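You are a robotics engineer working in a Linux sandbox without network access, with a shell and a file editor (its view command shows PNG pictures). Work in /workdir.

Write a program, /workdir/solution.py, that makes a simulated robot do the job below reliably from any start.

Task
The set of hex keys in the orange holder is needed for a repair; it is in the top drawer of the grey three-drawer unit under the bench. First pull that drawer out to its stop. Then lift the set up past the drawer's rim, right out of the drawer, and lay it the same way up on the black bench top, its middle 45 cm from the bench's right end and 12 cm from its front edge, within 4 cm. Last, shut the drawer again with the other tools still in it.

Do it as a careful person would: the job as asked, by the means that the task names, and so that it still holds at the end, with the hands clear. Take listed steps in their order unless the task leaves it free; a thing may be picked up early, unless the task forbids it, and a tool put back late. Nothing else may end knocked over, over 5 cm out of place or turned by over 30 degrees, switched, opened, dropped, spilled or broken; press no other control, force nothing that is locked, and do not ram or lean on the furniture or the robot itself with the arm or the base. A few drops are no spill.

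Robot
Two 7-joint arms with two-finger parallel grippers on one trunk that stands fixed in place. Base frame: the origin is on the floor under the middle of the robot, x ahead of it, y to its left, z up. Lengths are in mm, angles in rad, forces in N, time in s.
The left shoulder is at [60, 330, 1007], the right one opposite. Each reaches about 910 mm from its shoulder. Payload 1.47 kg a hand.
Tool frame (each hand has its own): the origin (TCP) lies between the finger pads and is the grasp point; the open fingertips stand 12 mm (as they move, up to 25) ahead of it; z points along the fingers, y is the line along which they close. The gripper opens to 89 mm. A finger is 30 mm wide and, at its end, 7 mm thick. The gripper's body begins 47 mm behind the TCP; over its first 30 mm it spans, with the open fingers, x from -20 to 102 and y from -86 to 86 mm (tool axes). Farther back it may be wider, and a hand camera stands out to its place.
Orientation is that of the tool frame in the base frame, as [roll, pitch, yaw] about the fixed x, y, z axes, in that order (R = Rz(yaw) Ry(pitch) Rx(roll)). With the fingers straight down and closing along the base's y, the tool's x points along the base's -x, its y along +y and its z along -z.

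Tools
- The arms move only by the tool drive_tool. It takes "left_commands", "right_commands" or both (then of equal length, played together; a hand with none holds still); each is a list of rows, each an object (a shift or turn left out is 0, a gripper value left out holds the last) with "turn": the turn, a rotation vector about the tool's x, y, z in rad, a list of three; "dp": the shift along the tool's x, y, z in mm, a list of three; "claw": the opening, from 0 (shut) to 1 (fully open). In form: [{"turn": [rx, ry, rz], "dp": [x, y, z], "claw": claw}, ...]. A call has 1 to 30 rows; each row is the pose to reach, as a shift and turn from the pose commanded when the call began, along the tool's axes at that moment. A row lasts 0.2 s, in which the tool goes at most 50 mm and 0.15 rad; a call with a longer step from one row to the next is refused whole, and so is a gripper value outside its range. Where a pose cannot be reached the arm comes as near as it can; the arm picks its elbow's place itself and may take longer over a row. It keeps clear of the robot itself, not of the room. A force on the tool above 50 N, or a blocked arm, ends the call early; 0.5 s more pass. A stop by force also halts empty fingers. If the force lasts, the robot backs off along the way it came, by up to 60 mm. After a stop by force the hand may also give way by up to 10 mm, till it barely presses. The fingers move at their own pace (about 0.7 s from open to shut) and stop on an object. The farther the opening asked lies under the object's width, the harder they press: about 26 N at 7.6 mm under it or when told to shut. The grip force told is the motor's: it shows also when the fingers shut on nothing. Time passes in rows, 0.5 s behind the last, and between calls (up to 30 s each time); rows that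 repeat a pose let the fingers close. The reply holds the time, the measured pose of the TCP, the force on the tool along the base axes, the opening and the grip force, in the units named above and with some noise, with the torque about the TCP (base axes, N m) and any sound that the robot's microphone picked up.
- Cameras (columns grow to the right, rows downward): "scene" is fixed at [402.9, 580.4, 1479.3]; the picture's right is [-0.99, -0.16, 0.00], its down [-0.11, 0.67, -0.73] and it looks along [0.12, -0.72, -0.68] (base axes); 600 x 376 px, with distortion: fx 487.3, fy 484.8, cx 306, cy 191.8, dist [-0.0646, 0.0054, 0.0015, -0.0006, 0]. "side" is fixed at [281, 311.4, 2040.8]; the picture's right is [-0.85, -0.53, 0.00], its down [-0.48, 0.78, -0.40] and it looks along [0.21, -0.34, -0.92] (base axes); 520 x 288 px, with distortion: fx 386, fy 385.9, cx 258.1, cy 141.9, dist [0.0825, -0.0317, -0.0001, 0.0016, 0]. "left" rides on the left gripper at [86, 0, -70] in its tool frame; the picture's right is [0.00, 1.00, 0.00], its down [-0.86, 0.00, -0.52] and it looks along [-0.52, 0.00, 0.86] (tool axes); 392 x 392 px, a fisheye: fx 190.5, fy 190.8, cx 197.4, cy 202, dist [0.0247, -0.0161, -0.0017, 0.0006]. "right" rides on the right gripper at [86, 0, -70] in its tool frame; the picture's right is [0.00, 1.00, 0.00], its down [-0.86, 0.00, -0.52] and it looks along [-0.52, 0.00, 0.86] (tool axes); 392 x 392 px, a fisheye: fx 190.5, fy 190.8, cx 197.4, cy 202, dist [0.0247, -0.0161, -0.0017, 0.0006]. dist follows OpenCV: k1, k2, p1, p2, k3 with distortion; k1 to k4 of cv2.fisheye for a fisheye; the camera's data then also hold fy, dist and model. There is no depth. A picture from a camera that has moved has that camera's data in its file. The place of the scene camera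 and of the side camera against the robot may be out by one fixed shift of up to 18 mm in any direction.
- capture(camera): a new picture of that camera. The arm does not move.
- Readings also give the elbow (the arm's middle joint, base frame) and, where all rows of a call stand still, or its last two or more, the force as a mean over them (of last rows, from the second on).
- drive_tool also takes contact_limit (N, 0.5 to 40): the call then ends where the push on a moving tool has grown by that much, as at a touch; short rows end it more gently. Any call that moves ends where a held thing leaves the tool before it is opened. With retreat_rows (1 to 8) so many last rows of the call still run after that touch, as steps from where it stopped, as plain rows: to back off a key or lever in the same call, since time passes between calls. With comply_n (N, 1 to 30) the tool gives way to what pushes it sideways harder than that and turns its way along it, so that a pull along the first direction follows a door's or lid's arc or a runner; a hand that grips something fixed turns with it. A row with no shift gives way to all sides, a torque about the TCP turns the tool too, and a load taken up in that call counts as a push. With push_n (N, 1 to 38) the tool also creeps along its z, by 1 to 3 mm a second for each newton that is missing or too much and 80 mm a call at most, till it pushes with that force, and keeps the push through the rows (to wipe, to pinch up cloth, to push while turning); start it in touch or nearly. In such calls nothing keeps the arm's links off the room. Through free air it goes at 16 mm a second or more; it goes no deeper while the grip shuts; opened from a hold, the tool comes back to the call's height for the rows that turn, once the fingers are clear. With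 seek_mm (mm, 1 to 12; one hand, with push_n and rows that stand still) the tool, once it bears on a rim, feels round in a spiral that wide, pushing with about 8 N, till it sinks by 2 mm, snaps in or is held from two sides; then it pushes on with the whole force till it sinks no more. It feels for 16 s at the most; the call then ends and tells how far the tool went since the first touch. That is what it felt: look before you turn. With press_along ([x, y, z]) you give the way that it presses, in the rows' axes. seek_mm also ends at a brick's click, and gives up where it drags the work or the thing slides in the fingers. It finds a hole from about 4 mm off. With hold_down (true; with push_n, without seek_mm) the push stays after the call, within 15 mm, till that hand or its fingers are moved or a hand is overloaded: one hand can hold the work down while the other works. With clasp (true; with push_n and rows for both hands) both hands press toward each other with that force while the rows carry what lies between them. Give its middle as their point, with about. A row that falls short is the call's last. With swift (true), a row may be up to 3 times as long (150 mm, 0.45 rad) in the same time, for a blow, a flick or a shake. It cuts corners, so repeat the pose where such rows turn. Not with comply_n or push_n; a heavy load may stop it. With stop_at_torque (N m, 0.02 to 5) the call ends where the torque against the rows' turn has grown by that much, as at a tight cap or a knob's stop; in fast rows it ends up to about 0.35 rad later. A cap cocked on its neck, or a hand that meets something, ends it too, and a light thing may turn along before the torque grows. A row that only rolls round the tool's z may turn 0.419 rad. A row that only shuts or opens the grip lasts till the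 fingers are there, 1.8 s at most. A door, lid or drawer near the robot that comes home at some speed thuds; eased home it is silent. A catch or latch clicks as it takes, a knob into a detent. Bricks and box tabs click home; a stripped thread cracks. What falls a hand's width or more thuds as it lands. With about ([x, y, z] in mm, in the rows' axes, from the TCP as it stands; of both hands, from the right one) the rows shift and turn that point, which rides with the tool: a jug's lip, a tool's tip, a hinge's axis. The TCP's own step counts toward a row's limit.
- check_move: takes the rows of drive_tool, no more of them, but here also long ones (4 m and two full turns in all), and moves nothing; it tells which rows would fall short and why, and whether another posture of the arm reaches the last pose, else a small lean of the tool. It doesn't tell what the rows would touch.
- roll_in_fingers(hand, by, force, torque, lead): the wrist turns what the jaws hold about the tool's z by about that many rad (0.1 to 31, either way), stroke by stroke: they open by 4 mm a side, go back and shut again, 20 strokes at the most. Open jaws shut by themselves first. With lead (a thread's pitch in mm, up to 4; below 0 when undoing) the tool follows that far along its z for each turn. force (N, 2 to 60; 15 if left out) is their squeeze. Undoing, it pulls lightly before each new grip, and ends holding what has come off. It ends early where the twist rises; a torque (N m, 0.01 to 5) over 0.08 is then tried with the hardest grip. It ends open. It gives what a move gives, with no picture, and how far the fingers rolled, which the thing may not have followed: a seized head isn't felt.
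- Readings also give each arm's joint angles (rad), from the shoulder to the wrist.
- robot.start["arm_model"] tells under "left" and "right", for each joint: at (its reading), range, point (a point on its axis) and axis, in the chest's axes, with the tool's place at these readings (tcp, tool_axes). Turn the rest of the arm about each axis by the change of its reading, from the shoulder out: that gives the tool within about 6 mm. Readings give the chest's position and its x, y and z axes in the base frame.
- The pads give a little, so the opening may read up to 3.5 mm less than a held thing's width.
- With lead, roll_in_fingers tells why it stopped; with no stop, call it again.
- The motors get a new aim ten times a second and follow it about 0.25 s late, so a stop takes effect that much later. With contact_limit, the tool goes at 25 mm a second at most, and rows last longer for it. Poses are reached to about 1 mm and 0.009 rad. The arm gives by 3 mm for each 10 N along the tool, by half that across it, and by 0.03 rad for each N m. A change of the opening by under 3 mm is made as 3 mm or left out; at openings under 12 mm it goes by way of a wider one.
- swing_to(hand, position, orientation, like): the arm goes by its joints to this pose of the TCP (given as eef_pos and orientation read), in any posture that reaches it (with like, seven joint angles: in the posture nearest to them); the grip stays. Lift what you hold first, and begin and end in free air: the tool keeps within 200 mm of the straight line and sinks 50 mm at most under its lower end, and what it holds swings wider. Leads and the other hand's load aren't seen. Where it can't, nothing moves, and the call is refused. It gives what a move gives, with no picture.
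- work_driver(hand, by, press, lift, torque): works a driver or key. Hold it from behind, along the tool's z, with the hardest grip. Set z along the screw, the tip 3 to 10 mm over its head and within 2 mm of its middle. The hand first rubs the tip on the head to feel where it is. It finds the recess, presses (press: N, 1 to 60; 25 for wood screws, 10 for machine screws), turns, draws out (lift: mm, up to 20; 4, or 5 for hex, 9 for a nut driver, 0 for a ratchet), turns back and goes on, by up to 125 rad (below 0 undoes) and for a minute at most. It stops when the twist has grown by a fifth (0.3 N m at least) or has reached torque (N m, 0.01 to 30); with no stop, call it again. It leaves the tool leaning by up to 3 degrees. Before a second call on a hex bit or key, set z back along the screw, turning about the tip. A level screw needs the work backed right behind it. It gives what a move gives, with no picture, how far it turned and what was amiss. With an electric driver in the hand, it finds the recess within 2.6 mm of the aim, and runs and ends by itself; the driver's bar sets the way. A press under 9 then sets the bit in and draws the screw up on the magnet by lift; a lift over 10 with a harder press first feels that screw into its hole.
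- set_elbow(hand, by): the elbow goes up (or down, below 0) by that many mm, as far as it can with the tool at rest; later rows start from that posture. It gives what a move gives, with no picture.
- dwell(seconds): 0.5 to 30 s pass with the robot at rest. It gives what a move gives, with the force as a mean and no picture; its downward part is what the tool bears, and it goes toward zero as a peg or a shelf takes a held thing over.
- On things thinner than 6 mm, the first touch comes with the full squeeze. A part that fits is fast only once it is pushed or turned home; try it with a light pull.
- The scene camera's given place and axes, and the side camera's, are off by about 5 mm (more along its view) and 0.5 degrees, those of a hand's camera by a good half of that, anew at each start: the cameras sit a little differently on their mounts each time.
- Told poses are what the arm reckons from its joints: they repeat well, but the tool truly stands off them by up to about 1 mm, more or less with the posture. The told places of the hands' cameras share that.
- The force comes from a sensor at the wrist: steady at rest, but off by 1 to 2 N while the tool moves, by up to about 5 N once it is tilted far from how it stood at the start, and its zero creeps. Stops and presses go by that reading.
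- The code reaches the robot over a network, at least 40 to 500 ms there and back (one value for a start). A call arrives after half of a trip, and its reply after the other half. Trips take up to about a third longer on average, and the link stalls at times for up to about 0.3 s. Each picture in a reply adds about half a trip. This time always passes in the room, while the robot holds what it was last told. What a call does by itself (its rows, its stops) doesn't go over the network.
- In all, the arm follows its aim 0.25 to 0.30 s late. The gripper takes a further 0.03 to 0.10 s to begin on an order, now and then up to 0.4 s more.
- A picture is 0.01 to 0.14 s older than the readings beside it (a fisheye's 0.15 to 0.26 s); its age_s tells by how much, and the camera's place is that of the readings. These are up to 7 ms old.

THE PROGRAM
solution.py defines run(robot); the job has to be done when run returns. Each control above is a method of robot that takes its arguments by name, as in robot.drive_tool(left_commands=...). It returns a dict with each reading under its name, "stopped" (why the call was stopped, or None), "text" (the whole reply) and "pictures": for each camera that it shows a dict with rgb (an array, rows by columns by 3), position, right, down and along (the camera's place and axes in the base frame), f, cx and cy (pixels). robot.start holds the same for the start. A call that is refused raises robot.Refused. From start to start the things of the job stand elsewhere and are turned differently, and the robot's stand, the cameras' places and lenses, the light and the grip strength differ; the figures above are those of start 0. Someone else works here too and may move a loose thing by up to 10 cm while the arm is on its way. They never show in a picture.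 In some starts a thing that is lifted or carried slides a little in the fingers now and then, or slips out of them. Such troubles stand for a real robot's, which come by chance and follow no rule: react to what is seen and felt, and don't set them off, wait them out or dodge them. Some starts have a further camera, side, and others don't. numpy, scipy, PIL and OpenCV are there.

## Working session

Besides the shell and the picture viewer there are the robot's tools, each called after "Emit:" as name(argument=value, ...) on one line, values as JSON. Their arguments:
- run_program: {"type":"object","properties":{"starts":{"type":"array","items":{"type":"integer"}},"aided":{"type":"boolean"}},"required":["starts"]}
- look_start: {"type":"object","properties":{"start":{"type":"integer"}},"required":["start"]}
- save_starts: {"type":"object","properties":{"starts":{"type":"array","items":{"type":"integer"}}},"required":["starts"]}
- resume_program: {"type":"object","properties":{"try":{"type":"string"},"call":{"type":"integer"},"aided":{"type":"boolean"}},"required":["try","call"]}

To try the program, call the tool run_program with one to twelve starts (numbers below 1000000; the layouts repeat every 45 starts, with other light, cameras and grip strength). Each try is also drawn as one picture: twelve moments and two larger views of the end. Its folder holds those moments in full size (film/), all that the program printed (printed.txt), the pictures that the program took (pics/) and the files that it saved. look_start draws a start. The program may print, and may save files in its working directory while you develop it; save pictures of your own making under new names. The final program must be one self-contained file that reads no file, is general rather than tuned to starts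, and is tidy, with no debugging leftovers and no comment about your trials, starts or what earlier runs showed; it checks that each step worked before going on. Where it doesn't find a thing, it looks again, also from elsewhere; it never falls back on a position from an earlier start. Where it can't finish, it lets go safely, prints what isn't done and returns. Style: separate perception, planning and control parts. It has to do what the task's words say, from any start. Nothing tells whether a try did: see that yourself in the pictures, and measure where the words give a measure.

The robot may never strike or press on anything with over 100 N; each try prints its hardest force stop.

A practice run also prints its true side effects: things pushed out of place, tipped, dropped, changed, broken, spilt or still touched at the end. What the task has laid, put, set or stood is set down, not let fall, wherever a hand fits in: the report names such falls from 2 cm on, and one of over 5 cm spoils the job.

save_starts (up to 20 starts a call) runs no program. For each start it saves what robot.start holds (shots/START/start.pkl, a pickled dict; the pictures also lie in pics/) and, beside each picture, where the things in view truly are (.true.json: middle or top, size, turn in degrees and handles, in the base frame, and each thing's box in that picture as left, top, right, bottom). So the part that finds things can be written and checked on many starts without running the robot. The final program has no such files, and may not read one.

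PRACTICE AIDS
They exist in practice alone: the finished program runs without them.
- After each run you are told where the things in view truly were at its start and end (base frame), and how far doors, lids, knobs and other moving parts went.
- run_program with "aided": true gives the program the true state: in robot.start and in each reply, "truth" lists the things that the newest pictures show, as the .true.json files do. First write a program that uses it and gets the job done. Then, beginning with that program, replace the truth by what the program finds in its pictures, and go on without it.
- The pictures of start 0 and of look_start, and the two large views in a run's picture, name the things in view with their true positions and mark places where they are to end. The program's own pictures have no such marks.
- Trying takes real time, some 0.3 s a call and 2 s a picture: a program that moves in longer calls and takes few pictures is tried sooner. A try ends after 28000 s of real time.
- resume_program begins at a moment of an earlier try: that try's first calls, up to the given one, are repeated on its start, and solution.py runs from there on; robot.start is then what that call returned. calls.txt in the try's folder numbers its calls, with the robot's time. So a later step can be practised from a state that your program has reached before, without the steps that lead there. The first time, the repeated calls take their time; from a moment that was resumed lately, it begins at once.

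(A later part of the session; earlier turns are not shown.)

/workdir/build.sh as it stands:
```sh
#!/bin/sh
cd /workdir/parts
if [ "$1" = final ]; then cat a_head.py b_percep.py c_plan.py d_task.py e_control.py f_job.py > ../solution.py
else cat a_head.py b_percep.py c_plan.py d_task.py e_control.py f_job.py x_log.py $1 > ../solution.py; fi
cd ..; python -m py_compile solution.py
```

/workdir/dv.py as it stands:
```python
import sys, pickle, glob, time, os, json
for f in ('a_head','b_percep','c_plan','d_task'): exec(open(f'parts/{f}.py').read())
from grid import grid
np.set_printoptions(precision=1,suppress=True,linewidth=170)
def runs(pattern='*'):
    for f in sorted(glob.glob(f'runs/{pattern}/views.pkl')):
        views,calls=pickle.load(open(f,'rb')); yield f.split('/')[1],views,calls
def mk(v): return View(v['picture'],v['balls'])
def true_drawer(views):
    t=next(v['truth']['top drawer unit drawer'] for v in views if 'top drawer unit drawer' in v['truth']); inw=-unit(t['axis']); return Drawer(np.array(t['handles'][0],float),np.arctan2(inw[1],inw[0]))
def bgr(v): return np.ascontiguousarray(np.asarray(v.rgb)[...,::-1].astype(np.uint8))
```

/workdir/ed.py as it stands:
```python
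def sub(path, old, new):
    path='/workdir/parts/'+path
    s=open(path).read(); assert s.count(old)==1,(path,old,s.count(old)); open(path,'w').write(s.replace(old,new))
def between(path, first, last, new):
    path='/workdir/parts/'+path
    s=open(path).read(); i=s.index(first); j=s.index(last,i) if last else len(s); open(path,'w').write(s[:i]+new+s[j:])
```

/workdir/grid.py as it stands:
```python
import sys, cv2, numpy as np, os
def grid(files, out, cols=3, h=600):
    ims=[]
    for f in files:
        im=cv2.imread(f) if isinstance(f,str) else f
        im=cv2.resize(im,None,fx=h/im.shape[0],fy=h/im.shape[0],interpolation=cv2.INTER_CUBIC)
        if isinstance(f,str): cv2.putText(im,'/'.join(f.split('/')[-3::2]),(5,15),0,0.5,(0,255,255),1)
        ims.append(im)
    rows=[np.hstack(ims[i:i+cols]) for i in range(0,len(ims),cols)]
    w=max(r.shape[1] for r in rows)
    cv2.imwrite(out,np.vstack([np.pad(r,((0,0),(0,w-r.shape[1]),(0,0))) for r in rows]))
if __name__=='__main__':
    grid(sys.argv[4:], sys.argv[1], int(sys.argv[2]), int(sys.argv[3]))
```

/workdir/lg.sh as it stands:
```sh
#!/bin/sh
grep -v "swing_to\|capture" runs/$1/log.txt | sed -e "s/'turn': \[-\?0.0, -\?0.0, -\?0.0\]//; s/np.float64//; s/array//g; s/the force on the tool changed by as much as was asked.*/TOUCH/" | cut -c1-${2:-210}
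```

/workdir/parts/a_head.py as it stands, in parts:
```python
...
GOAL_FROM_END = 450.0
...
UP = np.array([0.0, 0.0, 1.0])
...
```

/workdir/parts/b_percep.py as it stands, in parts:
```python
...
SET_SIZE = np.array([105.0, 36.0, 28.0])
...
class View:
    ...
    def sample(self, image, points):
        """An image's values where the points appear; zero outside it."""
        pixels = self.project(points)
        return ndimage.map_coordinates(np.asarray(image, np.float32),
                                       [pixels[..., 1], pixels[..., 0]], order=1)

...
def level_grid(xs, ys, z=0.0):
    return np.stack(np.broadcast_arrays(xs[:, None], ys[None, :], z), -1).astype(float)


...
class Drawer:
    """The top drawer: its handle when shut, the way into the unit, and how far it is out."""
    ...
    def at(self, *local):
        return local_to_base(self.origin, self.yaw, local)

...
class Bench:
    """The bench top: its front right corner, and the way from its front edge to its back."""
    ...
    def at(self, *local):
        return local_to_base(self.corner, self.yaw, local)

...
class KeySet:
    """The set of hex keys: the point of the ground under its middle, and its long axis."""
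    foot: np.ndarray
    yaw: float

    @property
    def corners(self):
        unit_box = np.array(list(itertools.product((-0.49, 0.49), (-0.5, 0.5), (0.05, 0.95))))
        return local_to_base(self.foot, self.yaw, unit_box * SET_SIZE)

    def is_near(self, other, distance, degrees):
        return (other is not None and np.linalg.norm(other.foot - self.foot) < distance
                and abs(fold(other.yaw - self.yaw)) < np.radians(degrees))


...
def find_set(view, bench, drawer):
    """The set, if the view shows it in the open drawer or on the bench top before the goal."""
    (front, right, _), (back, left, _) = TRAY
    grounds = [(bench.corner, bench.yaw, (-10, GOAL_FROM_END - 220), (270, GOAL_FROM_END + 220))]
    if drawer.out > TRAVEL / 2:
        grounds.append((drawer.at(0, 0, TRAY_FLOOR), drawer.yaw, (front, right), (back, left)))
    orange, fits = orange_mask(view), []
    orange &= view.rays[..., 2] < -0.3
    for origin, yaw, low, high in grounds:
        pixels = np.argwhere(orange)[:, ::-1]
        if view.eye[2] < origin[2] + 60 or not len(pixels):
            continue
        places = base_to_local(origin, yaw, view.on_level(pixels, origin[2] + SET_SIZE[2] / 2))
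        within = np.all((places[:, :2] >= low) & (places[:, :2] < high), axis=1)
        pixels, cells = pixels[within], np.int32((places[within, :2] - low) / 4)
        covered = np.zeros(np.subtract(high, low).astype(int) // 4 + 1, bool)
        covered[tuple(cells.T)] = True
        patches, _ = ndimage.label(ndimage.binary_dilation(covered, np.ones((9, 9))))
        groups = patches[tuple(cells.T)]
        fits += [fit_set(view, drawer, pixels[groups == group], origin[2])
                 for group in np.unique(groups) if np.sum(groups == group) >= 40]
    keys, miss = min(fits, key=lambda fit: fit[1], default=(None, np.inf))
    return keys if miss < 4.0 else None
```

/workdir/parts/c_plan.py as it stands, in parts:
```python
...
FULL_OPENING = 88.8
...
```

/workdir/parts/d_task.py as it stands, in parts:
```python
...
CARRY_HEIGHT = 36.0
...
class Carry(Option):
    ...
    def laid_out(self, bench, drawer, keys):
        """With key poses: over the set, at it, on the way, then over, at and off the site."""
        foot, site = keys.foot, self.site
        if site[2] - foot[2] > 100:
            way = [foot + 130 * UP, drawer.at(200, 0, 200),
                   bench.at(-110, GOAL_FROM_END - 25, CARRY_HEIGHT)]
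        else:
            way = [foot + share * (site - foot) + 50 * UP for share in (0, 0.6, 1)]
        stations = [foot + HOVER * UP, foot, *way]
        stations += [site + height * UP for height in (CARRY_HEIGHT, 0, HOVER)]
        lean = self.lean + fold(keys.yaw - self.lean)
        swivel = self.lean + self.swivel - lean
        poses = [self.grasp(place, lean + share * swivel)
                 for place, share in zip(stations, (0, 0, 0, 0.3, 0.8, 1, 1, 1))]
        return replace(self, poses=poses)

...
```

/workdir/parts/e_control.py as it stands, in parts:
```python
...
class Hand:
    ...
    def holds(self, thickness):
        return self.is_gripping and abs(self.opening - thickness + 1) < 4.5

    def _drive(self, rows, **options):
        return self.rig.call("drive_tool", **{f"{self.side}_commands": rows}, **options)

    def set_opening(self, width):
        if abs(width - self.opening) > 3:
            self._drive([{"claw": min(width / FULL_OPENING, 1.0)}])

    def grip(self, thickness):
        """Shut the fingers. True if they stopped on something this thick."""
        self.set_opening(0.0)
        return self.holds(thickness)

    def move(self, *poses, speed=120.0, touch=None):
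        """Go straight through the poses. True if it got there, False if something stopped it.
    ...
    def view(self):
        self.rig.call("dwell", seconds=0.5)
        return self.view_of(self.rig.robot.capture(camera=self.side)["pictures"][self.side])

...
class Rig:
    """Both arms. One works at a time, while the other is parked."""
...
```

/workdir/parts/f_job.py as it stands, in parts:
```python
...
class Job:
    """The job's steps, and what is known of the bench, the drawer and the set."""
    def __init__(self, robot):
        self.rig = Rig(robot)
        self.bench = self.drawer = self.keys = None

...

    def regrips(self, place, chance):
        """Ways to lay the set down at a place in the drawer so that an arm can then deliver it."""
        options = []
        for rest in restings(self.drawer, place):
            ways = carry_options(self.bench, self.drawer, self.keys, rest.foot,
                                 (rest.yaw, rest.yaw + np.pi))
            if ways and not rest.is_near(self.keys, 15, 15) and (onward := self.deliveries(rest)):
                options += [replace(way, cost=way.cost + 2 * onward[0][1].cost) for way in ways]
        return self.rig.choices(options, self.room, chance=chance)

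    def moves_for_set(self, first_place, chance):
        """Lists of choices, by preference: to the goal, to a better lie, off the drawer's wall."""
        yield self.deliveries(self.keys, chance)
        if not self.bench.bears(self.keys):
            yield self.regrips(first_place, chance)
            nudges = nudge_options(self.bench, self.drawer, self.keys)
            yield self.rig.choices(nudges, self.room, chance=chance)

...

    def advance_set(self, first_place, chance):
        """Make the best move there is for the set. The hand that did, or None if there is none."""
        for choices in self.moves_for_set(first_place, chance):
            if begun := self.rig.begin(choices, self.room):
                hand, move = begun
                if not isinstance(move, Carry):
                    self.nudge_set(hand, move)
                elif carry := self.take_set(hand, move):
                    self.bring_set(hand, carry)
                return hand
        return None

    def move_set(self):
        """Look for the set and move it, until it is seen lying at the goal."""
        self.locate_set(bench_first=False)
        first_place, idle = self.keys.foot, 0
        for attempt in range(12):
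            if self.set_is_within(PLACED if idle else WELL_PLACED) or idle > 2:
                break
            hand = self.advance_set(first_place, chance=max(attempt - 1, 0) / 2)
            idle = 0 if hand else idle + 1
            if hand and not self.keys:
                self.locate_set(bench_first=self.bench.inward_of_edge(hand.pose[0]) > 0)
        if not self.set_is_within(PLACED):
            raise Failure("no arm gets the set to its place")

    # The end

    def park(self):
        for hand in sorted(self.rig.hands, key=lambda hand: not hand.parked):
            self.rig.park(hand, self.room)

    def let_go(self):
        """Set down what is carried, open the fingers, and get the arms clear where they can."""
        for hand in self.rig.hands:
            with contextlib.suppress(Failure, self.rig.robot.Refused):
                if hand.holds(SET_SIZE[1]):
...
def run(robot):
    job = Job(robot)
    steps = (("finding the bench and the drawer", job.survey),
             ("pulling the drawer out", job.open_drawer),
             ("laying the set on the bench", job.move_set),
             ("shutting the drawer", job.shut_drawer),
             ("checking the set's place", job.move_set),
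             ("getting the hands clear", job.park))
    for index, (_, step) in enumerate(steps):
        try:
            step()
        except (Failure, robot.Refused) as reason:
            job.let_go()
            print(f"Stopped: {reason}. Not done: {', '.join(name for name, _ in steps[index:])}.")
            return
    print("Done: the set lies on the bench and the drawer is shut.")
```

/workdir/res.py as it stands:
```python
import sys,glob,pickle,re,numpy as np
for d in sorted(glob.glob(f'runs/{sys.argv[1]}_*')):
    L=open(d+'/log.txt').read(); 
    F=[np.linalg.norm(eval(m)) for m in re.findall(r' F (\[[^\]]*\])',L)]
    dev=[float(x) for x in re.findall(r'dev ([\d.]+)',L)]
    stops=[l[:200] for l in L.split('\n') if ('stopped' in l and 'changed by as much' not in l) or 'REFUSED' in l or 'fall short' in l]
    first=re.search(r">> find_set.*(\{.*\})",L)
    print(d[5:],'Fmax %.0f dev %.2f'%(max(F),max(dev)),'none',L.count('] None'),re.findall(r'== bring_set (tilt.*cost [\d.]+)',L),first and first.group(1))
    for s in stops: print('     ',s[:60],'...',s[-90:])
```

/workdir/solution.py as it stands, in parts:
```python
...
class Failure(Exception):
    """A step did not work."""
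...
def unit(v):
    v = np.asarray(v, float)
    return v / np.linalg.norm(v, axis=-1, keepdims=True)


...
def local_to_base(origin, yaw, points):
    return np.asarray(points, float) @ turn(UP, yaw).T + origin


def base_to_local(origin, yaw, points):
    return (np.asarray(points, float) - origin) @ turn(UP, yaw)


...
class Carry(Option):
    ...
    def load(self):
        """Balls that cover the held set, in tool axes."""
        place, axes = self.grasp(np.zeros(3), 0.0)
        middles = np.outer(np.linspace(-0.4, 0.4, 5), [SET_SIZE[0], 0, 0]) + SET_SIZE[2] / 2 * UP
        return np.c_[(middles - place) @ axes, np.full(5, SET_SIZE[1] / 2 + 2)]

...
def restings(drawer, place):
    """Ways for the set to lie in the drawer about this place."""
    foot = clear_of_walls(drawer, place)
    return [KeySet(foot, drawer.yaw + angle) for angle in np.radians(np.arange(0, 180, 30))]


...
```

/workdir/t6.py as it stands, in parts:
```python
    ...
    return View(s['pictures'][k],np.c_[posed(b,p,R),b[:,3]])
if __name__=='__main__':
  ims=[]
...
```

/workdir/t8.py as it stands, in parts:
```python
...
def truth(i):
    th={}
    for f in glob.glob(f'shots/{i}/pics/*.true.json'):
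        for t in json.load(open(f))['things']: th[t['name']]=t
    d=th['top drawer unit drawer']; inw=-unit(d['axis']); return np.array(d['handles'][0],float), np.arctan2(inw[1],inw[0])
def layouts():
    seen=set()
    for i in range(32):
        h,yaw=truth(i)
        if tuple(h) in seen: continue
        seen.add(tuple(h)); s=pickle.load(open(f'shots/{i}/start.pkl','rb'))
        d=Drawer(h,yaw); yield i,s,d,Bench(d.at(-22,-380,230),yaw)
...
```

```bash
cd /workdir; python res.py 013; grep -B4 -A4 "stopped.*force" runs/013_start29/log.txt | grep -B4 -A4 -v "changed by as much\|^[0-9]* [0-9.]* [a-z_]* .*[0-9]  $\|^==\|check_move\|^--\|capture\|>>" | cut -c1-280
```

```text
013_start20 Fmax 6 dev 0.08 none 0 ['tilt 35 along 0 swivel 167 cost 1.4'] {'centre': [459.0, -52.0, 551.0], 'yaw': 38.0, 'tilt': 0}
013_start21 Fmax 8 dev 0.14 none 0 ['tilt 35 along 0 swivel -7 cost 0.7'] {'centre': [494.0, -28.0, 551.0], 'yaw': 31.0, 'tilt': 0}
013_start22 Fmax 8 dev 0.05 none 0 ['tilt 35 along 0 swivel -133 cost 1.3'] {'centre': [396.0, -1.0, 551.0], 'yaw': 1.0, 'tilt': 0}
013_start24 Fmax 7 dev 0.06 none 0 ['tilt 45 along 0 swivel -113 cost 1.4'] {'centre': [429.0, -50.0, 551.0], 'yaw': -18.0, 'tilt': 0}
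013_start25 Fmax 12 dev 0.12 none 0 ['tilt 20 along 0 swivel -0 cost 0.4'] {'centre': [431.0, -44.0, 551.0], 'yaw': 150.0, 'tilt': 0}
013_start26 Fmax 10 dev 0.07 none 0 ['tilt 45 along 0 swivel 91 cost 1.3'] {'centre': [451.0, -36.0, 551.0], 'yaw': 39.0, 'tilt': 0}
013_start27 Fmax 7 dev 0.07 none 0 ['tilt 35 along 0 swivel -148 cost 1.3'] {'centre': [419.0, -76.0, 551.0], 'yaw': 171.0, 'tilt': 0}
013_start28 Fmax 5 dev 0.10 none 0 ['tilt 35 along 0 swivel -147 cost 1.3'] {'centre': [389.0, -44.0, 551.0], 'yaw': 16.0, 'tilt': 0}
013_start29 Fmax 7 dev 0.06 none 0 ['tilt 35 along 0 swivel 122 cost 1.2'] {'centre': [376.0, -86.0, 551.0], 'yaw': -97.0, 'tilt': 0}
      28 49.6 drive_tool right 1 {'claw': 0.0}  p [688.2, -88.0, 5 ... o 11.6 27.8 stopped in row 1 (right hand): the force on the tool passed its limit at 50 N 
013_start31 Fmax 5 dev 0.06 none 0 ['tilt 35 along 0 swivel -28 cost 0.8'] {'centre': [460.0, -17.0, 551.0], 'yaw': -128.0, 'tilt': 0}
013_start51 Fmax 12 dev 0.14 none 2 ['tilt 35 along 0 swivel -159 cost 1.4', 'tilt 35 along 0 swivel -141 cost 1.3', 'tilt 35 along 0 swivel -111 cost 1.2'] {'centre': [476.0, -52.0, 551.0], 'yaw': 4.0, 'tilt': 0}
      70 130.1 drive_tool right 9 {'dp': [53.48, -65.86, -88.28],  ... 2] F [0.0, 1.2, -1.9] T [-0.13, 0.14, 0.11] o 0.0 20.2 stopped in row 6 (right hand): the 
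      90 161.6 drive_tool right 8 {'dp': [47.19, -56.04, -93.14],  ... 0] F [0.7, 1.3, -0.7] T [-0.13, 0.12, 0.1] o 0.0 21.8 stopped in row 8 (right hand): the h
013_start52 Fmax 7 dev 0.07 none 0 ['tilt 45 along 0 swivel -75 cost 1.2'] {'centre': [439.0, -31.0, 551.0], 'yaw': 126.0, 'tilt': 0}
24 43.7 swing_to right dev 0.03 p [602.1, -12.3, 710.4] F [0.5, 1.1, -2.1] T [-0.12, -0.18, -0.12] o 33.6 0.1  
25 45.3 swing_to right dev 0.05 p [657.4, -88.1, 605.0] F [0.5, 1.1, -2.6] T [-0.14, -0.23, -0.13] o 33.6 0.0  
26 check_move right every row is in reach
27 48.4 drive_tool right 2 {'dp': [-0.07, 0.04, 44.93], 'turn': [-0.0, -0.0, 0.0]} 6 p [689.2, -88.1, 573.5] F [0.4, 1.2, -2.4] T [-0.13, -0.22, -0.11] o 33.6 0.2  
28 49.6 drive_tool right 1 {'claw': 0.0}  p [688.2, -88.0, 573.4] F [-0.8, 1.5, -1.1] T [-0.52, -0.22, -0.41] o 11.6 27.8 stopped in row 1 (right hand): the force on the tool passed its limit at 50 N (the readings are from after the 
29 56.5 drive_tool right 30 {'dp': [-0.24, 103.87, -103.08], 'turn': [0.0, 0.0, 0.0]} 16 p [544.7, -87.8, 573.9] F [3.2, 1.0, -2.3] T [-0.43, -0.2, -0.3] o 11.6 28.2  
30 59.6 drive_tool right 11 {'dp': [-0.09, 38.09, -37.8], 'turn': [0.0, 0.0, 0.0]} 16 p [491.7, -87.7, 574.0] F [4.3, 0.2, -1.4] T [-0.51, -0.22, -0.21] o 11.6 28.3  
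31 61.3 drive_tool right 1 {'claw': 0.38}  p [491.5, -87.8, 574.1] F [0.8, 1.5, -2.3] T [-0.17, -0.16, -0.17] o 34.4 0.1  
32 62.8 drive_tool right 2 {'dp': [-0.05, -0.1, -45.0], 'turn': [0.0, 0.0, 0.0]}  p [456.6, -86.7, 605.3] F [0.4, 1.6, -2.5] T [-0.16, -0.23, -0.16] o 34.4 0.0  
```

```bash
cd /workdir; ./lg.sh 013_start51 200 | sed -n '/== bring_set/,/== go_to_drawer/p' | grep -v "claw\|check_move" | cut -c1-190 | head -42
```

```text
== bring_set tilt 35 along 0 swivel -159 cost 1.4 site [842.5 -45.2 793.6] out 455.3
69 128.2 drive_tool right 6 {'dp': [74.58, -0.53, -106.4], }  p [480.0, -56.5, 697.8] F [-1.2, 1.6, -3.8] T [-0.23, 0.02, 0.13] o 36.0 28.1  
70 130.1 drive_tool right 9 {'dp': [53.48, -65.86, -88.28], 'turn': [-0.48, 0.0, 0.68]}  p [486.9, -92.8, 755.2] F [0.0, 1.2, -1.9] T [-0.13, 0.14, 0.11] o 0.0 20.2 stopped in row 6 (right h
72 133.0 drive_tool right 3 {'dp': [40.04, 0.09, -57.42], }  p [486.7, -93.3, 825.6] F [-0.5, 1.6, -1.6] T [-0.18, 0.07, 0.11] o 54.0 0.1  
  >> find_set [9] None {'centre': [484.0, -61.0, 551.0], 'yaw': -14.0, 'tilt': 0}
== locate_set out 455.3
  >> find_set [10] KeySet(foot=([480.4, -62.1, 533.3]), yaw=(2.8921637270892204)) {'centre': [484.0, -61.0, 551.0], 'yaw': -14.0, 'tilt': 0}
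== take_set tilt 35 along 0 swivel -141 cost 1.3 site [842.5 -45.2 793.6] out 455.3
  >> find_set [11] KeySet(foot=([481.7, -64.3, 533.3]), yaw=(2.906940584994172)) {'centre': [484.0, -61.0, 551.0], 'yaw': -14.0, 'tilt': 0}
84 150.2 drive_tool right 1 {'dp': [-1.53, -1.59, -0.63], 'turn': [0.01, -0.0, -0.01]}  p [488.9, -66.1, 637.3] F [-0.7, 1.7, -1.8] T [-0.2, 0.07, 0.12] o 54.0 0.0  
85 153.8 drive_tool right 3 {'dp': [-40.07, 0.1, 56.87], } 5 p [489.0, -65.6, 567.6] F [-0.5, 1.8, -1.7] T [-0.2, 0.09, 0.13] o 54.0 0.1  
  >> find_set [12] KeySet(foot=([480.7, -63.3, 533.3]), yaw=(2.9100101422985034)) {'centre': [484.0, -61.0, 551.0], 'yaw': -14.0, 'tilt': 0}
== bring_set tilt 35 along 0 swivel -141 cost 1.3 site [842.5 -45.2 793.6] out 455.3
89 159.1 drive_tool right 6 {'dp': [73.76, 0.6, -106.85], 'turn': [-0.0, 0.0, 0.01]}  p [488.6, -65.1, 697.3] F [-0.8, 1.6, -3.8] T [-0.18, 0.06, 0.11] o 36.0 27.8  
90 161.6 drive_tool right 8 {'dp': [47.19, -56.04, -93.14], 'turn': [-0.42, 0.0, 0.6]}  p [490.8, -122.8, 801.0] F [0.7, 1.3, -0.7] T [-0.13, 0.12, 0.1] o 0.0 21.8 stopped in row 8 (right ha
92 164.5 drive_tool right 3 {'dp': [39.93, -0.09, -57.5], }  p [491.1, -122.8, 871.5] F [0.4, 1.6, -0.8] T [-0.17, 0.1, 0.09] o 54.0 0.0  
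  >> find_set [13] None {'centre': [488.0, -109.0, 551.0], 'yaw': -45.0, 'tilt': 0}
== locate_set out 455.3
  >> find_set [14] KeySet(foot=([ 486. , -107.1,  533.3]), yaw=(2.3735396675220763)) {'centre': [488.0, -109.0, 551.0], 'yaw': -45.0, 'tilt': 0}
== take_set tilt 35 along 0 swivel -111 cost 1.2 site [842.5 -45.2 793.6] out 455.3
  >> find_set [15] KeySet(foot=([ 485.1, -109.2,  533.3]), yaw=(2.365486806766896)) {'centre': [488.0, -109.0, 551.0], 'yaw': -45.0, 'tilt': 0}
104 182.9 drive_tool right 1 {'dp': [-0.78, -2.25, -0.35], 'turn': [-0.0, -0.0, 0.01]}  p [489.9, -114.5, 637.5] F [0.0, 1.6, -1.2] T [-0.16, 0.09, 0.1] o 54.0 0.1  
105 186.5 drive_tool right 3 {'dp': [-40.28, 0.36, 56.97], } 5 p [491.4, -114.8, 568.0] F [0.2, 1.7, -1.1] T [-0.17, 0.1, 0.11] o 54.0 0.1  
  >> find_set [16] KeySet(foot=([ 485.2, -108.3,  533.3]), yaw=(2.368218924208809)) {'centre': [488.0, -109.0, 551.0], 'yaw': -45.0, 'tilt': 0}
== bring_set tilt 35 along 0 swivel -111 cost 1.2 site [842.5 -45.2 793.6] out 455.3
109 192.5 drive_tool right 6 {'dp': [74.86, 0.77, -106.2], 'turn': [-0.0, -0.0, 0.01]}  p [491.0, -113.3, 698.1] F [0.1, 1.7, -2.8] T [-0.18, 0.08, 0.09] o 36.0 27.9  
110 194.6 drive_tool right 6 {'dp': [54.77, -10.46, -86.91], 'turn': [-0.33, 0.0, 0.47]}  p [487.4, -124.1, 799.8] F [0.8, 1.0, -2.1] T [-0.13, 0.11, 0.08] o 36.0 27.7  
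111 197.4 drive_tool right 10 {'dp': [55.66, 127.11, -40.85], 'turn': [-0.56, 0.01, 0.79]}  p [607.6, -75.8, 865.6] F [1.5, -0.3, 0.1] T [-0.11, 0.29, 0.12] o 36.0 28.4  
112 200.2 drive_tool right 10 {'dp': [142.3, 148.04, 103.16], 'turn': [-0.22, -0.01, 0.32]}  p [835.5, -48.5, 862.3] F [0.7, -1.1, -0.2] T [0.06, 0.25, 0.11] o 36.0 28.0  
113 201.8 drive_tool right 1 {'dp': [-11.27, -0.02, 16.84], 'turn': [0.0, 0.01, -0.0]} 4 p [835.8, -47.8, 842.8] F [1.0, -0.7, 0.5] T [0.0, 0.31, 0.12] o 36.0 28.1  
114 204.1 drive_tool right 22 {'dp': [-20.23, 0.34, 28.27], } 4 p [836.1, -47.8, 837.9] F [1.5, -1.0, 2.8] T [0.02, 0.44, 0.13] o 36.0 28.0 stopped in row 7 (right hand): TOUCH
116 206.9 drive_tool right 3 {'dp': [40.62, -0.09, -57.01], }  p [835.9, -47.6, 907.7] F [1.3, -0.7, 2.4] T [0.0, 0.35, 0.12] o 54.4 0.1  
  >> find_set [17] KeySet(foot=([845.6, -43.8, 793.6]), yaw=(0.42216360663121827)) {'centre': [842.0, -45.0, 814.0], 'yaw': -155.0, 'tilt': 0}
== go_to_drawer out 455.3
```

```bash
cd /workdir; cat > parts/x_grip.py <<'E'

def _run(robot):
    rig = Rig(robot); hand = rig.hands[1]; p0, R0 = hand.pose
    for mode in ('single', 'staged'):
        out = []
        for off in (0, 0, 0, 0, 2, -2, 4, -4, 6, -6, 8, -8):
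            hand.move((p0 + off * R0[:, 1], R0))
            rows = [{'claw': 0.0}] if mode == 'single' else [{'claw': w / FULL_OPENING} for w in (26, 21, 16, 12, 0)]
            s = hand._drive(rows)
            out.append((off, rig.reply['stopped'].split(' at ')[1][:5] if s else '', round(float(np.linalg.norm(rig.reply['right_contact_force']))), rig.reply['right_opening']))
            hand.set_opening(34)
        print(mode, out)
E
./build.sh x_grip.py; sed -n '26,30p' runs/013_start29/calls.txt
```

```text
26 45.7 s check_move
27 48.4 s drive_tool
28 49.6 s drive_tool
29 56.5 s drive_tool
30 59.6 s drive_tool
```

Emit:
resume_program(try="013_start29", call=27, aided=true)

```text
start 29: the program ran to its end; ended at 164 s after 72 calls; force stops 1, the hardest at 50 N; side effects: none; picture: runs/014_start29/film.png
truly, at the start (base frame, mm): top drawer unit drawer middle [931.0, -120.0, 554.0], slid to 0.0 (shut 0.0, open 455.0); right bench end top [820.0, -250.0, 800.0], turned -90.0 degrees
truly, at the end (base frame, mm): top drawer unit drawer middle [931.0, -120.0, 554.0], slid to 0.0 (shut 0.0, open 455.0); right bench end top [820.0, -250.0, 800.0], turned -90.0 degrees; middle drawer unit drawer middle [928.0, -120.0, 384.0], slid to 0.0 (shut 0.0, open 455.0); repair ticket middle [770.0, -330.0, 800.0], turned -85.0 degrees; rechargeable battery middle [966.0, -100.0, 811.0], turned -90.0 degrees; rechargeable battery middle [988.0, -100.0, 811.0], turned -90.0 degrees; grey battery tray middle [1000.0, -100.0, 807.0], turned 0.0 degrees; alkaline battery middle [1010.0, -100.0, 811.0], turned -90.0 degrees; charge button middle [990.0, 0.0, 825.0], slid to -0.0 (shut 0.0, open 2.0); ink pad middle [1020.0, -215.0, 808.0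], turned -90.0 degrees; alkaline battery middle [1032.0, -100.0, 811.0], turned -90.0 degrees; battery charger middle [1020.0, 20.0, 819.0], turned -90.0 degrees
truly, parts that move: top drawer unit drawer slides from 0 (shut) to 455 (open) mm: 0 at the start, 0 to 0.3 on the way, 0 at the end; kitchen scale tare button slides from 0 (shut) to 2 (open) mm: -0 at the start, -0 to -0 on the way, -0 at the end; charge button slides from 0 (shut) to 2 (open) mm: -0 at the start, -0 to -0 on the way, -0 at the end; cooling fan rotor turns from 0 (shut) to 360 (open) degrees: -0 at the start, -0 to -0 on the way, -0 at the end; middle drawer unit drawer slides from 0 (shut) to 455 (open) mm: 0 at the start, 0 to 0 on the way, 0 at the end
single [(0, '50 N ', 4, 11.6), (0, '', 3, 11.6), (0, '', 3, 11.6), (0, '', 3, 11.6), (2, '', 3, 11.6), (-2, '', 5, 11.6), (4, '', 5, 11.6), (-4, '', 3, 11.6), (6, '', 5, 11.6), (-6, '', 4, 11.6), (8, '', 6, 11.6), (-8, '', 3, 11.6)]
staged [(0, '', 6, 11.6), (0, '', 3, 11.6), (0, '', 3, 11.6), (0, '', 3, 11.6), (2, '', 3, 11.6), (-2, '', 4, 11.6), (4, '', 2, 11.6), (-4, '', 4, 11.6), (6, '', 3, 11.6), (-6, '', 5, 11.6), (8, '', 3, 11.6), (-8, '', 7, 11.6)]
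```

```bash
cd /workdir; sed -i "s/for mode in ('single', 'staged')/for mode in ('staged',)/; s/for off in (0, 0, 0, 0, 2, -2, 4, -4, 6, -6, 8, -8)/for off in (0, 0, 1, -1)/" parts/x_grip.py; ./build.sh x_grip.py
```

```text
(no output)
```

Emit:
resume_program(try="013_start29", call=27)

```text
start 29: the program ran to its end; ended at 70 s after 12 calls; force stops 0; side effects: none; picture: runs/015_start29/film.png
truly, at the start (base frame, mm): top drawer unit drawer middle [931.0, -120.0, 554.0], slid to 0.0 (shut 0.0, open 455.0); right bench end top [820.0, -250.0, 800.0], turned -90.0 degrees
truly, at the end (base frame, mm): top drawer unit drawer middle [931.0, -120.0, 554.0], slid to -0.0 (shut 0.0, open 455.0); right bench end top [820.0, -250.0, 800.0], turned -90.0 degrees; middle drawer unit drawer middle [928.0, -120.0, 384.0], slid to 0.0 (shut 0.0, open 455.0); repair ticket middle [770.0, -330.0, 800.0], turned -85.0 degrees; rechargeable battery middle [966.0, -100.0, 811.0], turned -90.0 degrees; rechargeable battery middle [988.0, -100.0, 811.0], turned -90.0 degrees; grey battery tray middle [1000.0, -100.0, 807.0], turned 0.0 degrees; alkaline battery middle [1010.0, -100.0, 811.0], turned -90.0 degrees; charge button middle [990.0, 0.0, 825.0], slid to -0.0 (shut 0.0, open 2.0); ink pad middle [1020.0, -215.0, 808.0], turned -90.0 degrees; alkaline battery middle [1032.0, -100.0, 811.0], turned -90.0 degrees; battery charger middle [1020.0, 20.0, 819.0], turned -90.0 degrees
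truly, parts that move: top drawer unit drawer slides from 0 (shut) to 455 (open) mm: 0 at the start, 0 to 0 on the way, -0 at the end; middle drawer unit drawer slides from 0 (shut) to 455 (open) mm: 0 at the start, 0 to 0 on the way, 0 at the end; charge button slides from 0 (shut) to 2 (open) mm: -0 at the start, -0 to -0 on the way, -0 at the end
staged [(0, '', 1, 11.6), (0, '', 3, 11.6), (1, '', 3, 11.6), (-1, '', 4, 11.6)]
```

```bash
cd /workdir; python - <<'E'
from ed import *
sub('e_control.py','''        """Shut the fingers. True if they stopped on something this thick."""
        self.set_opening(0.0)
        return self.holds(thickness)
''','''        """Shut the fingers in steps, to meet the thing softly. True if it is this thick."""
        widths = [thickness + more for more in (14, 9, 4, 0)] + [0.0]
        self._drive([{"claw": width / FULL_OPENING} for width in widths])
        return self.holds(thickness)
''')
b='b_percep.py'
sub(b,'''    """The set of hex keys: the point of the ground under its middle, and its long axis."""
    foot: np.ndarray
    yaw: float
''','''    """The set of hex keys: the ground under its middle, its long axis, and if its keys face up."""
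    foot: np.ndarray
    yaw: float
    keys_up: bool = True
''')
sub(b,'''    return keys if miss < 4.0 else None
''','''    if miss > 4.0:
        return None
    top = level_grid(np.arange(-25, 26, 3), np.arange(-8, 9), SET_SIZE[2] - 2)
    orange_share = view.sample(orange, local_to_base(keys.foot, keys.yaw, top)).mean()
    return replace(keys, keys_up=orange_share < 0.5)
''')
f='f_job.py'
sub(f,'''    # The end

''','''    def check_set(self):
        """See that the set still lies at the goal, and the way up that it lay in the drawer."""
        self.move_set()
        if self.keys.keys_up != self.first_seen.keys_up:
            raise Failure("the set has tumbled over")

    # The end

''')
sub(f,'''("checking the set's place", job.move_set)''','''("making sure of how the set lies", job.check_set)''')
sub(f,"self.bench = self.drawer = self.keys = None","self.bench = self.drawer = self.keys = self.first_seen = None")
sub(f,'''        first_place, idle = self.keys.foot, 0
''','''        self.first_seen, idle = self.first_seen or self.keys, 0
''')
sub(f,"self.advance_set(first_place, chance=","self.advance_set(chance=")
sub(f,"def advance_set(self, first_place, chance)","def advance_set(self, chance)")
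sub(f,"self.moves_for_set(first_place, chance)","self.moves_for_set(chance)")
sub(f,"def moves_for_set(self, first_place, chance)","def moves_for_set(self, chance)")
sub(f,"self.regrips(first_place, chance)","self.regrips(chance)")
sub(f,'''    def regrips(self, place, chance):
        """Ways to lay the set down at a place in the drawer so that an arm can then deliver it."""
        options = []
        for rest in restings(self.drawer, place):''','''    def regrips(self, chance):
        """Ways to lay the set down where it first lay, turned so that an arm can deliver it."""
        options = []
        for rest in restings(self.drawer, self.first_seen.foot):''')
E
./build.sh final; awk 'length>100{print FILENAME": "FNR}' parts/[a-f]_*.py
cat > t21.py <<'E'
import sys,pickle,time,types
exec(open('solution.py').read()) if False else None
for f in ('a_head','b_percep','c_plan','d_task','e_control','f_job'): exec(open(f'parts/{f}.py').read())
import glob,json
def truth(i):
    th={}
    for f in glob.glob(f'shots/{i}/pics/*.true.json'):
        for t in json.load(open(f))['things']: th[t['name']]=t
    d=th['top drawer unit drawer']; inw=-unit(d['axis']); return np.array(d['handles'][0],float), np.arctan2(inw[1],inw[0])
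def make(i):
    s=pickle.load(open(f'shots/{i}/start.pkl','rb')); h,yaw=truth(i)
    job=Job(types.SimpleNamespace(start=s)); d=Drawer(h,yaw); job.bench=Bench(d.at(-22,-380,230),yaw); job.drawer=replace(d,out=455)
    job.first_seen=KeySet(job.drawer.at(160,45,-33),yaw); return job
if __name__=='__main__':
    mode=sys.argv[1]
    for i in map(int,sys.argv[2:]):
        job=make(i); d=job.drawer; cache={}
        dl=job.deliveries
        def cached(keys,chance=0.0):
            k=(*np.round(keys.foot),round(keys.yaw,2))
            if k not in cache: cache[k]=dl(keys,chance)
            return cache[k]
        job.deliveries=cached
        grid=[(x,y) for x,y in ((95,45),(110,20),(125,70),(160,20),(215,70),(160,135),(250,-40))] if mode=='front' else [(360,45),(410,45),(460,45)]
        for x,y in grid:
            row=[]
            for a in (0,30,60,80,100,120,150):
                k=KeySet(d.at(x,y,-33),d.yaw+np.radians(a)); c=base_to_local(d.origin,d.yaw,k.corners)
                if c[:,0].min()<68 or np.abs(c[:,1]).max()>163: row.append('  . '); continue
                job.keys=k; job.first_seen=k if mode=='front' else job.first_seen
                for name,ch in zip('DRN',job.moves_for_set(0)):
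                    if ch: row.append(f'{name}{ch[0][1].cost:3.1f}'); break
                else: row.append('XXXX')
            print(i,x,y,*row,flush=True)
E
export OMP_NUM_THREADS=1; (python t21.py front 23 15 > tmp/scan1.txt 2>&1; python t21.py back 23 15 >> tmp/scan1.txt 2>&1) & (python t21.py front 30 8 > tmp/scan2.txt 2>&1; python t21.py back 30 0 >> tmp/scan2.txt 2>&1); wait; cat tmp/scan1.txt tmp/scan2.txt
```

```text
23 95 45   .    .    .  N0.9 N0.9   .    . 
23 110 20   .    .  D4.5 N0.9 N0.9 D5.8   . 
23 125 70 D3.1 D2.9 R7.2 N0.5 N0.4 D4.9 D5.1
23 160 20 R6.9 D3.1 D2.9 D4.1 D4.7 D4.3 D6.4
23 215 70 R7.7 D5.2 D3.5 D3.7 D4.5 D5.0 D5.0
23 160 135 N0.6   .    .    .    .    .    . 
23 250 -40 D4.8 D4.2 D3.6 D2.9 D3.0 D2.8 D3.8
15 95 45   .    .    .  N0.8 N0.8   .    . 
15 110 20   .    .  D2.6 N0.8 N0.9 D5.1   . 
15 125 70 D1.5 D1.6 D2.1 N0.7 N0.5 D2.1 D1.5
15 160 20 D1.5 D1.6 D1.5 D1.6 D1.5 D1.6 D1.5
15 215 70 D1.5 D1.6 D1.7 D1.7 D2.1 D2.0 D1.5
15 160 135 N0.5   .    .    .    .    .    . 
15 250 -40 D2.2 D2.1 D1.5 D1.4 D1.4 D1.5 D1.5
23 360 45 D3.9 D5.2 D4.9 D5.4 R8.6 R7.5 D3.1
23 410 45 R12.0 R11.2 D4.9 XXXX XXXX XXXX R10.0
23 460 45 XXXX XXXX XXXX XXXX XXXX XXXX XXXX
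15 360 45 D2.3 D2.6 D2.6 D2.5 D2.5 D1.4 D1.4
15 410 45 R7.8 R7.4 D5.3 XXXX XXXX XXXX R7.5
15 460 45 XXXX XXXX XXXX XXXX XXXX XXXX XXXX
30 95 45   .    .    .  N1.3 N1.3   .    . 
30 110 20   .    .  D3.5 N1.1 N1.0 D3.3   . 
30 125 70 D1.4 D1.3 D1.6 N1.0 N1.0 D1.8 D1.5
30 160 20 D1.4 D1.3 D1.3 D1.3 D1.3 D1.5 D1.6
30 215 70 D1.4 D1.3 D1.2 D1.2 D1.2 D1.4 D1.5
30 160 135 N0.7   .    .    .    .    .    . 
30 250 -40 D1.9 D1.3 D1.3 D1.2 D1.2 D1.2 D1.5
8 95 45   .    .    .  N1.4 N1.1   .    . 
8 110 20   .    .  D4.3 N0.9 N0.7 D2.9   . 
8 125 70 D2.3 D2.2 D3.1 N0.9 N1.2 D1.8 D1.7
8 160 20 D2.1 D1.3 D1.2 D1.1 D1.4 D1.6 D1.9
8 215 70 D1.4 D1.4 D1.1 D1.1 D1.1 D1.6 D2.2
8 160 135 N1.1   .    .    .    .    .    . 
8 250 -40 D1.2 D1.1 D1.0 D1.1 D1.2 D1.6 D1.7
30 360 45 D2.9 D2.8 D1.7 D1.9 D2.2 D1.2 D2.3
30 410 45 R7.4 R6.7 D2.5 XXXX XXXX XXXX R6.6
30 460 45 XXXX XXXX XXXX XXXX XXXX XXXX XXXX
0 360 45 D2.3 D2.2 D1.9 D2.1 D3.0 D2.3 D2.3
0 410 45 R8.9 R8.0 D2.2 XXXX XXXX XXXX R8.2
0 460 45 XXXX XXXX XXXX XXXX XXXX XXXX XXXX
```

```bash
cd /workdir; cat > t22.py <<'E'
from dv import *
for name,views,calls in runs('01[03]_*'):
    c=next((c for c in calls if c[0]=='find_set'),None)
    d=Drawer(**c[2][1]); v=views[c[1][0]]; out=[]
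    for n in ('hex key set','insulating tape','pliers'):
        t=v['truth'].get(n)
        if t: out.append((*np.round(base_to_local(d.origin,d.yaw,t['centre'])[:2]).astype(int).tolist(),round(t['yaw']-np.degrees(d.yaw))))
    print(name[4:],*out,end=' | ')
print(v['truth']['pliers']['size'],v['truth']['insulating tape']['size'])
E
OMP_NUM_THREADS=1 python t22.py
```

```text
start10 (156, 17, 6) (401, -64, -80) (473, -50, -90) | start11 (195, 28, -190) (297, -69, -80) (369, -56, -90) | start12 (154, 35, 44) (311, -67, -80) (383, -53, -90) | start13 (151, 35, -62) (403, -64, -80) (475, -50, -90) | start14 (104, 45, -83) (346, -64, -80) (418, -50, -90) | start16 (210, 56, 59) (339, -66, -80) (411, -52, -90) | start17 (219, 23, -59) (342, -65, -80) (414, -51, -90) | start18 (150, 16, 140) (311, -69, -80) (383, -55, -90) | start19 (197, 61, 174) (311, -66, -80) (383, -52, -90) | start6 (191, 67, 4) (332, -67, -80) (404, -53, -90) | start20 (175, 68, 38) (324, -65, -80) (395, -51, -90) | start21 (207, 37, 31) (305, -69, -80) (377, -55, -90) | start22 (158, 67, 1) (317, -66, -80) (389, -52, -90) | start24 (145, 21, -18) (307, -64, -80) (379, -50, -90) | start25 (189, 37, 104) (319, -63, -81) (391, -50, -91) | start26 (164, 31, 39) (408, -67, -80) (479, -52, -90) | start27 (136, 49, 171) (284, -60, -80) (356, -46, -90) | start28 (155, 24, 16) (325, -66, -80) (397, -52, -90) | start29 (139, 31, -97) (289, -67, -80) (361, -53, -90) | start31 (176, 51, -128) (329, -67, -80) (401, -53, -90) | start51 (190, 65, 4) (333, -68, -80) (405, -54, -90) | start52 (153, 38, 126) (315, -66, -80) (387, -52, -90) | [173.0, 40.0, 16.0] [62.0, 62.0, 19.0]
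```

```bash
cd /workdir; python - <<'E'
from ed import *
sub('d_task.py','''            way = [foot + 130 * UP, drawer.at(200, 0, 200),
                   bench.at(-110, GOAL_FROM_END - 25, CARRY_HEIGHT)]
''','''            way = [foot + 130 * UP, bench.at(-235, GOAL_FROM_END - 20, -30),
                   bench.at(-110, GOAL_FROM_END, CARRY_HEIGHT)]
''')
E
cat > parts/x_fault.py <<'E'

_n = {}
def first(name):
    _n[name] = _n.get(name, 0) + 1
    return _n[name] == 1
_s0 = spot_drawer_unit
def spot_drawer_unit(views): return None if first('spot') else _s0(views)
_h0 = Job.sight_handle
def _sight(s):
    h = _h0(s)
    return h + [0, 0, 0] + 22 * UP - 8 * s.drawer.inward if first('handle') else h
Job.sight_handle = _sight
_d0 = delivery_options
def delivery_options(bench, drawer, keys):
    if first('deliver'): return []
    if 'bring_set' in _trail and first('off'): return _d0(replace(bench, corner=bench.at(-35, 50, 0)), drawer, keys)
    return _d0(bench, drawer, keys)
E
./build.sh x_fault.py; export OMP_NUM_THREADS=1; python t21.py front 23 > tmp/scan1.txt 2>&1 & python t21.py front 30 > tmp/scan2.txt 2>&1; wait; cat tmp/scan1.txt tmp/scan2.txt
```

```text
23 95 45   .    .    .  N0.9 N0.9   .    . 
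23 110 20   .    .  D4.5 N0.9 N0.9 D5.8   . 
23 125 70 D3.1 D2.9 R7.2 N0.5 N0.4 D4.9 D5.1
23 160 20 R6.9 D3.1 D2.9 D4.5 D4.7 D4.3 D6.3
23 215 70 R9.5 D5.2 D4.4 D4.5 D4.5 D5.0 D5.0
23 160 135 N0.6   .    .    .    .    .    . 
23 250 -40 D4.8 D4.3 D3.6 D2.9 D3.0 D2.7 D3.5
30 95 45   .    .    .  N1.3 N1.3   .    . 
30 110 20   .    .  D3.6 N1.1 N1.0 D3.3   . 
30 125 70 D1.4 D1.3 D1.6 N1.0 N1.0 D1.8 D1.5
30 160 20 D1.4 D1.3 D1.3 D1.3 D1.6 D1.5 D1.5
30 215 70 D1.5 D1.3 D1.2 D1.2 D1.2 D1.4 D1.6
30 160 135 N0.7   .    .    .    .    .    . 
30 250 -40 D1.9 D1.3 D1.3 D1.2 D1.2 D1.4 D1.6
```

Emit:
run_program(starts=[1,8,15,23], aided=true)

```text
start 1: the program ran to its end; ended at 339 s after 184 calls; force stops 0; side effects: none; picture: runs/016_start1/film.png
truly, at the start (base frame, mm): top drawer unit drawer middle [981.0, -120.0, 554.0], slid to 0.0 (shut 0.0, open 455.0); right bench end top [870.0, -250.0, 800.0], turned -90.0 degrees; repair ticket middle [820.0, -330.0, 800.0], turned -85.0 degrees; rubber stamp middle [930.0, -420.0, 839.0], turned -90.0 degrees
truly, at the end (base frame, mm): top drawer unit drawer middle [981.0, -120.0, 554.0], slid to 0.0 (shut 0.0, open 455.0); hex key set middle [838.0, -48.0, 814.0], turned -130.0 degrees; right bench end top [870.0, -250.0, 800.0], turned -90.0 degrees
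truly, parts that move: top drawer unit drawer slides from 0 (shut) to 455 (open) mm: 0 at the start, 0 to 455 on the way, 0 at the end; kitchen scale tare button slides from 0 (shut) to 2 (open) mm: -0 at the start, -0 to -0 on the way, -0 at the end; charge button slides from 0 (shut) to 2 (open) mm: -0 at the start, -0 to -0 on the way, -0 at the end; middle drawer unit drawer slides from 0 (shut) to 455 (open) mm: 0 at the start, 0 to 0 on the way, 0 at the end; cooling fan rotor turns from 0 (shut) to 360 (open) degrees: -0 at the start, -0 to -0 on the way, -0 at the end; right charger contact slides from 0 (shut) to 3 (open) mm: -0 at the start, -0 to -0 on the way, -0 at the end; left charger contact slides from 0 (shut) to 3 (open) mm: -0 at the start, -0 to -0 on the way, -0 at the end; battery test button slides from 0 (shut) to 2 (open) mm: -0 at the start, -0 to -0 on the way, -0 at the end
Done: the set lies on the bench and the drawer is shut.
sb gtd lad gtd gtd ls r ts bs ts bs ts bs gtd gtd lad ls

start 8: the program ran to its end; ended at 380 s after 187 calls; force stops 0; side effects: none; picture: runs/016_start8/film.png
truly, at the start (base frame, mm): top drawer unit drawer middle [779.0, 680.0, 554.0], slid to 0.0 (shut 0.0, open 455.0); right bench end top [792.0, 509.0, 800.0], turned -45.0 degrees; repair ticket middle [813.0, 417.0, 800.0], turned -40.0 degrees
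truly, at the end (base frame, mm): top drawer unit drawer middle [779.0, 680.0, 554.0], slid to 0.0 (shut 0.0, open 455.0); hex key set middle [628.0, 633.0, 814.0], turned -85.0 degrees; right bench end top [792.0, 509.0, 800.0], turned -45.0 degrees
truly, parts that move: top drawer unit drawer slides from 0 (shut) to 455 (open) mm: 0 at the start, 0 to 455 on the way, 0 at the end; kitchen scale tare button slides from 0 (shut) to 2 (open) mm: -0 at the start, -0 to -0 on the way, -0 at the end; middle drawer unit drawer slides from 0 (shut) to 455 (open) mm: 0 at the start, 0 to 0 on the way, 0 at the end; cooling fan rotor turns from 0 (shut) to 360 (open) degrees: -0 at the start, -0 to -0 on the way, -0 at the end; charge button slides from 0 (shut) to 2 (open) mm: -0 at the start, -0 to -0 on the way, -0 at the end; right charger contact slides from 0 (shut) to 3 (open) mm: -0 at the start, -0 to -0 on the way, -0 at the end; left charger contact slides from 0 (shut) to 3 (open) mm: -0 at the start, -0 to -0 on the way, -0 at the end; ultrasonic start button slides from 0 (shut) to 2 (open) mm: -0 at the start, -0 to -0 on the way, -0 at the end
Done: the set lies on the bench and the drawer is shut.
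sb gtd lad gtd gtd ls r ts bs ts bs ts bs gtd gtd lad ls

start 15: the program ran to its end; ended at 370 s after 194 calls; force stops 0; side effects: none; picture: runs/016_start15/film.png
truly, at the start (base frame, mm): top drawer unit drawer middle [715.0, -319.0, 554.0], slid to 0.0 (shut 0.0, open 455.0); right bench end top [545.0, -332.0, 800.0], turned -135.0 degrees; repair ticket middle [453.0, -353.0, 800.0], turned -130.0 degrees; rubber stamp middle [467.0, -495.0, 839.0], turned -135.0 degrees; ink pad middle [711.0, -449.0, 808.0], turned -135.0 degrees; kitchen scale tare button middle [516.0, -593.0, 819.0], slid to -0.0 (shut 0.0, open 2.0); rechargeable battery middle [754.0, -329.0, 811.0], turned -135.0 degrees
truly, at the end (base frame, mm): top drawer unit drawer middle [715.0, -319.0, 554.0], slid to 0.0 (shut 0.0, open 455.0); hex key set middle [672.0, -172.0, 814.0], turned -175.0 degrees; right bench end top [545.0, -332.0, 800.0], turned -135.0 degrees; rubber stamp middle [467.0, -495.0, 839.0], turned -135.0 degrees; kitchen scale tare button middle [516.0, -593.0, 819.0], slid to -0.0 (shut 0.0, open 2.0); repair ticket middle [453.0, -353.0, 800.0], turned -130.0 degrees
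truly, parts that move: top drawer unit drawer slides from 0 (shut) to 455 (open) mm: 0 at the start, 0 to 455 on the way, 0 at the end; kitchen scale tare button slides from 0 (shut) to 2 (open) mm: -0 at the start, -0 to -0 on the way, -0 at the end; charge button slides from 0 (shut) to 2 (open) mm: -0 at the start, -0 to -0 on the way, -0 at the end; middle drawer unit drawer slides from 0 (shut) to 455 (open) mm: 0 at the start, 0 to 0 on the way, 0 at the end; cooling fan rotor turns from 0 (shut) to 360 (open) degrees: -0 at the start, -0 to -0 on the way, -0 at the end; ultrasonic start button slides from 0 (shut) to 2 (open) mm: -0 at the start, -0 to -0 on the way, -0 at the end; right charger contact slides from 0 (shut) to 3 (open) mm: -0 at the start, -0 to -0 on the way, -0 at the end; left charger contact slides from 0 (shut) to 3 (open) mm: -0 at the start, -0 to -0 on the way, -0 at the end
Done: the set lies on the bench and the drawer is shut.
sb gtd lad gtd gtd ls r ts bs ts bs ts bs gtd gtd lad ls

start 23: the program ran to its end; ended at 356 s after 180 calls; force stops 0; side effects: none; picture: runs/016_start23/film.png
truly, at the start (base frame, mm): top drawer unit drawer middle [1031.0, -20.0, 554.0], slid to 0.0 (shut 0.0, open 455.0); right bench end top [920.0, -150.0, 800.0], turned -90.0 degrees
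truly, at the end (base frame, mm): top drawer unit drawer middle [1031.0, -20.0, 554.0], slid to 0.2 (shut 0.0, open 455.0); hex key set middle [877.0, 52.0, 814.0], turned 155.0 degrees; right bench end top [920.0, -150.0, 800.0], turned -90.0 degrees
truly, parts that move: top drawer unit drawer slides from 0 (shut) to 455 (open) mm: 0 at the start, 0 to 455 on the way, 0.2 at the end; kitchen scale tare button slides from 0 (shut) to 2 (open) mm: -0 at the start, -0 to -0 on the way, -0 at the end; charge button slides from 0 (shut) to 2 (open) mm: -0 at the start, -0 to -0 on the way, -0 at the end; middle drawer unit drawer slides from 0 (shut) to 455 (open) mm: 0 at the start, 0 to 0 on the way, 0 at the end; cooling fan rotor turns from 0 (shut) to 360 (open) degrees: -0 at the start, -0 to -0 on the way, -0 at the end; battery test button slides from 0 (shut) to 2 (open) mm: -0 at the start, -0 to -0 on the way, -0 at the end; right charger contact slides from 0 (shut) to 3 (open) mm: -0 at the start, -0 to -0 on the way, -0 at the end; left charger contact slides from 0 (shut) to 3 (open) mm: -0 at the start, -0 to -0 on the way, -0 at the end
Done: the set lies on the bench and the drawer is shut.
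sb gtd lad gtd gtd ls r ts bs ts ts bs gtd gtd lad ls
```

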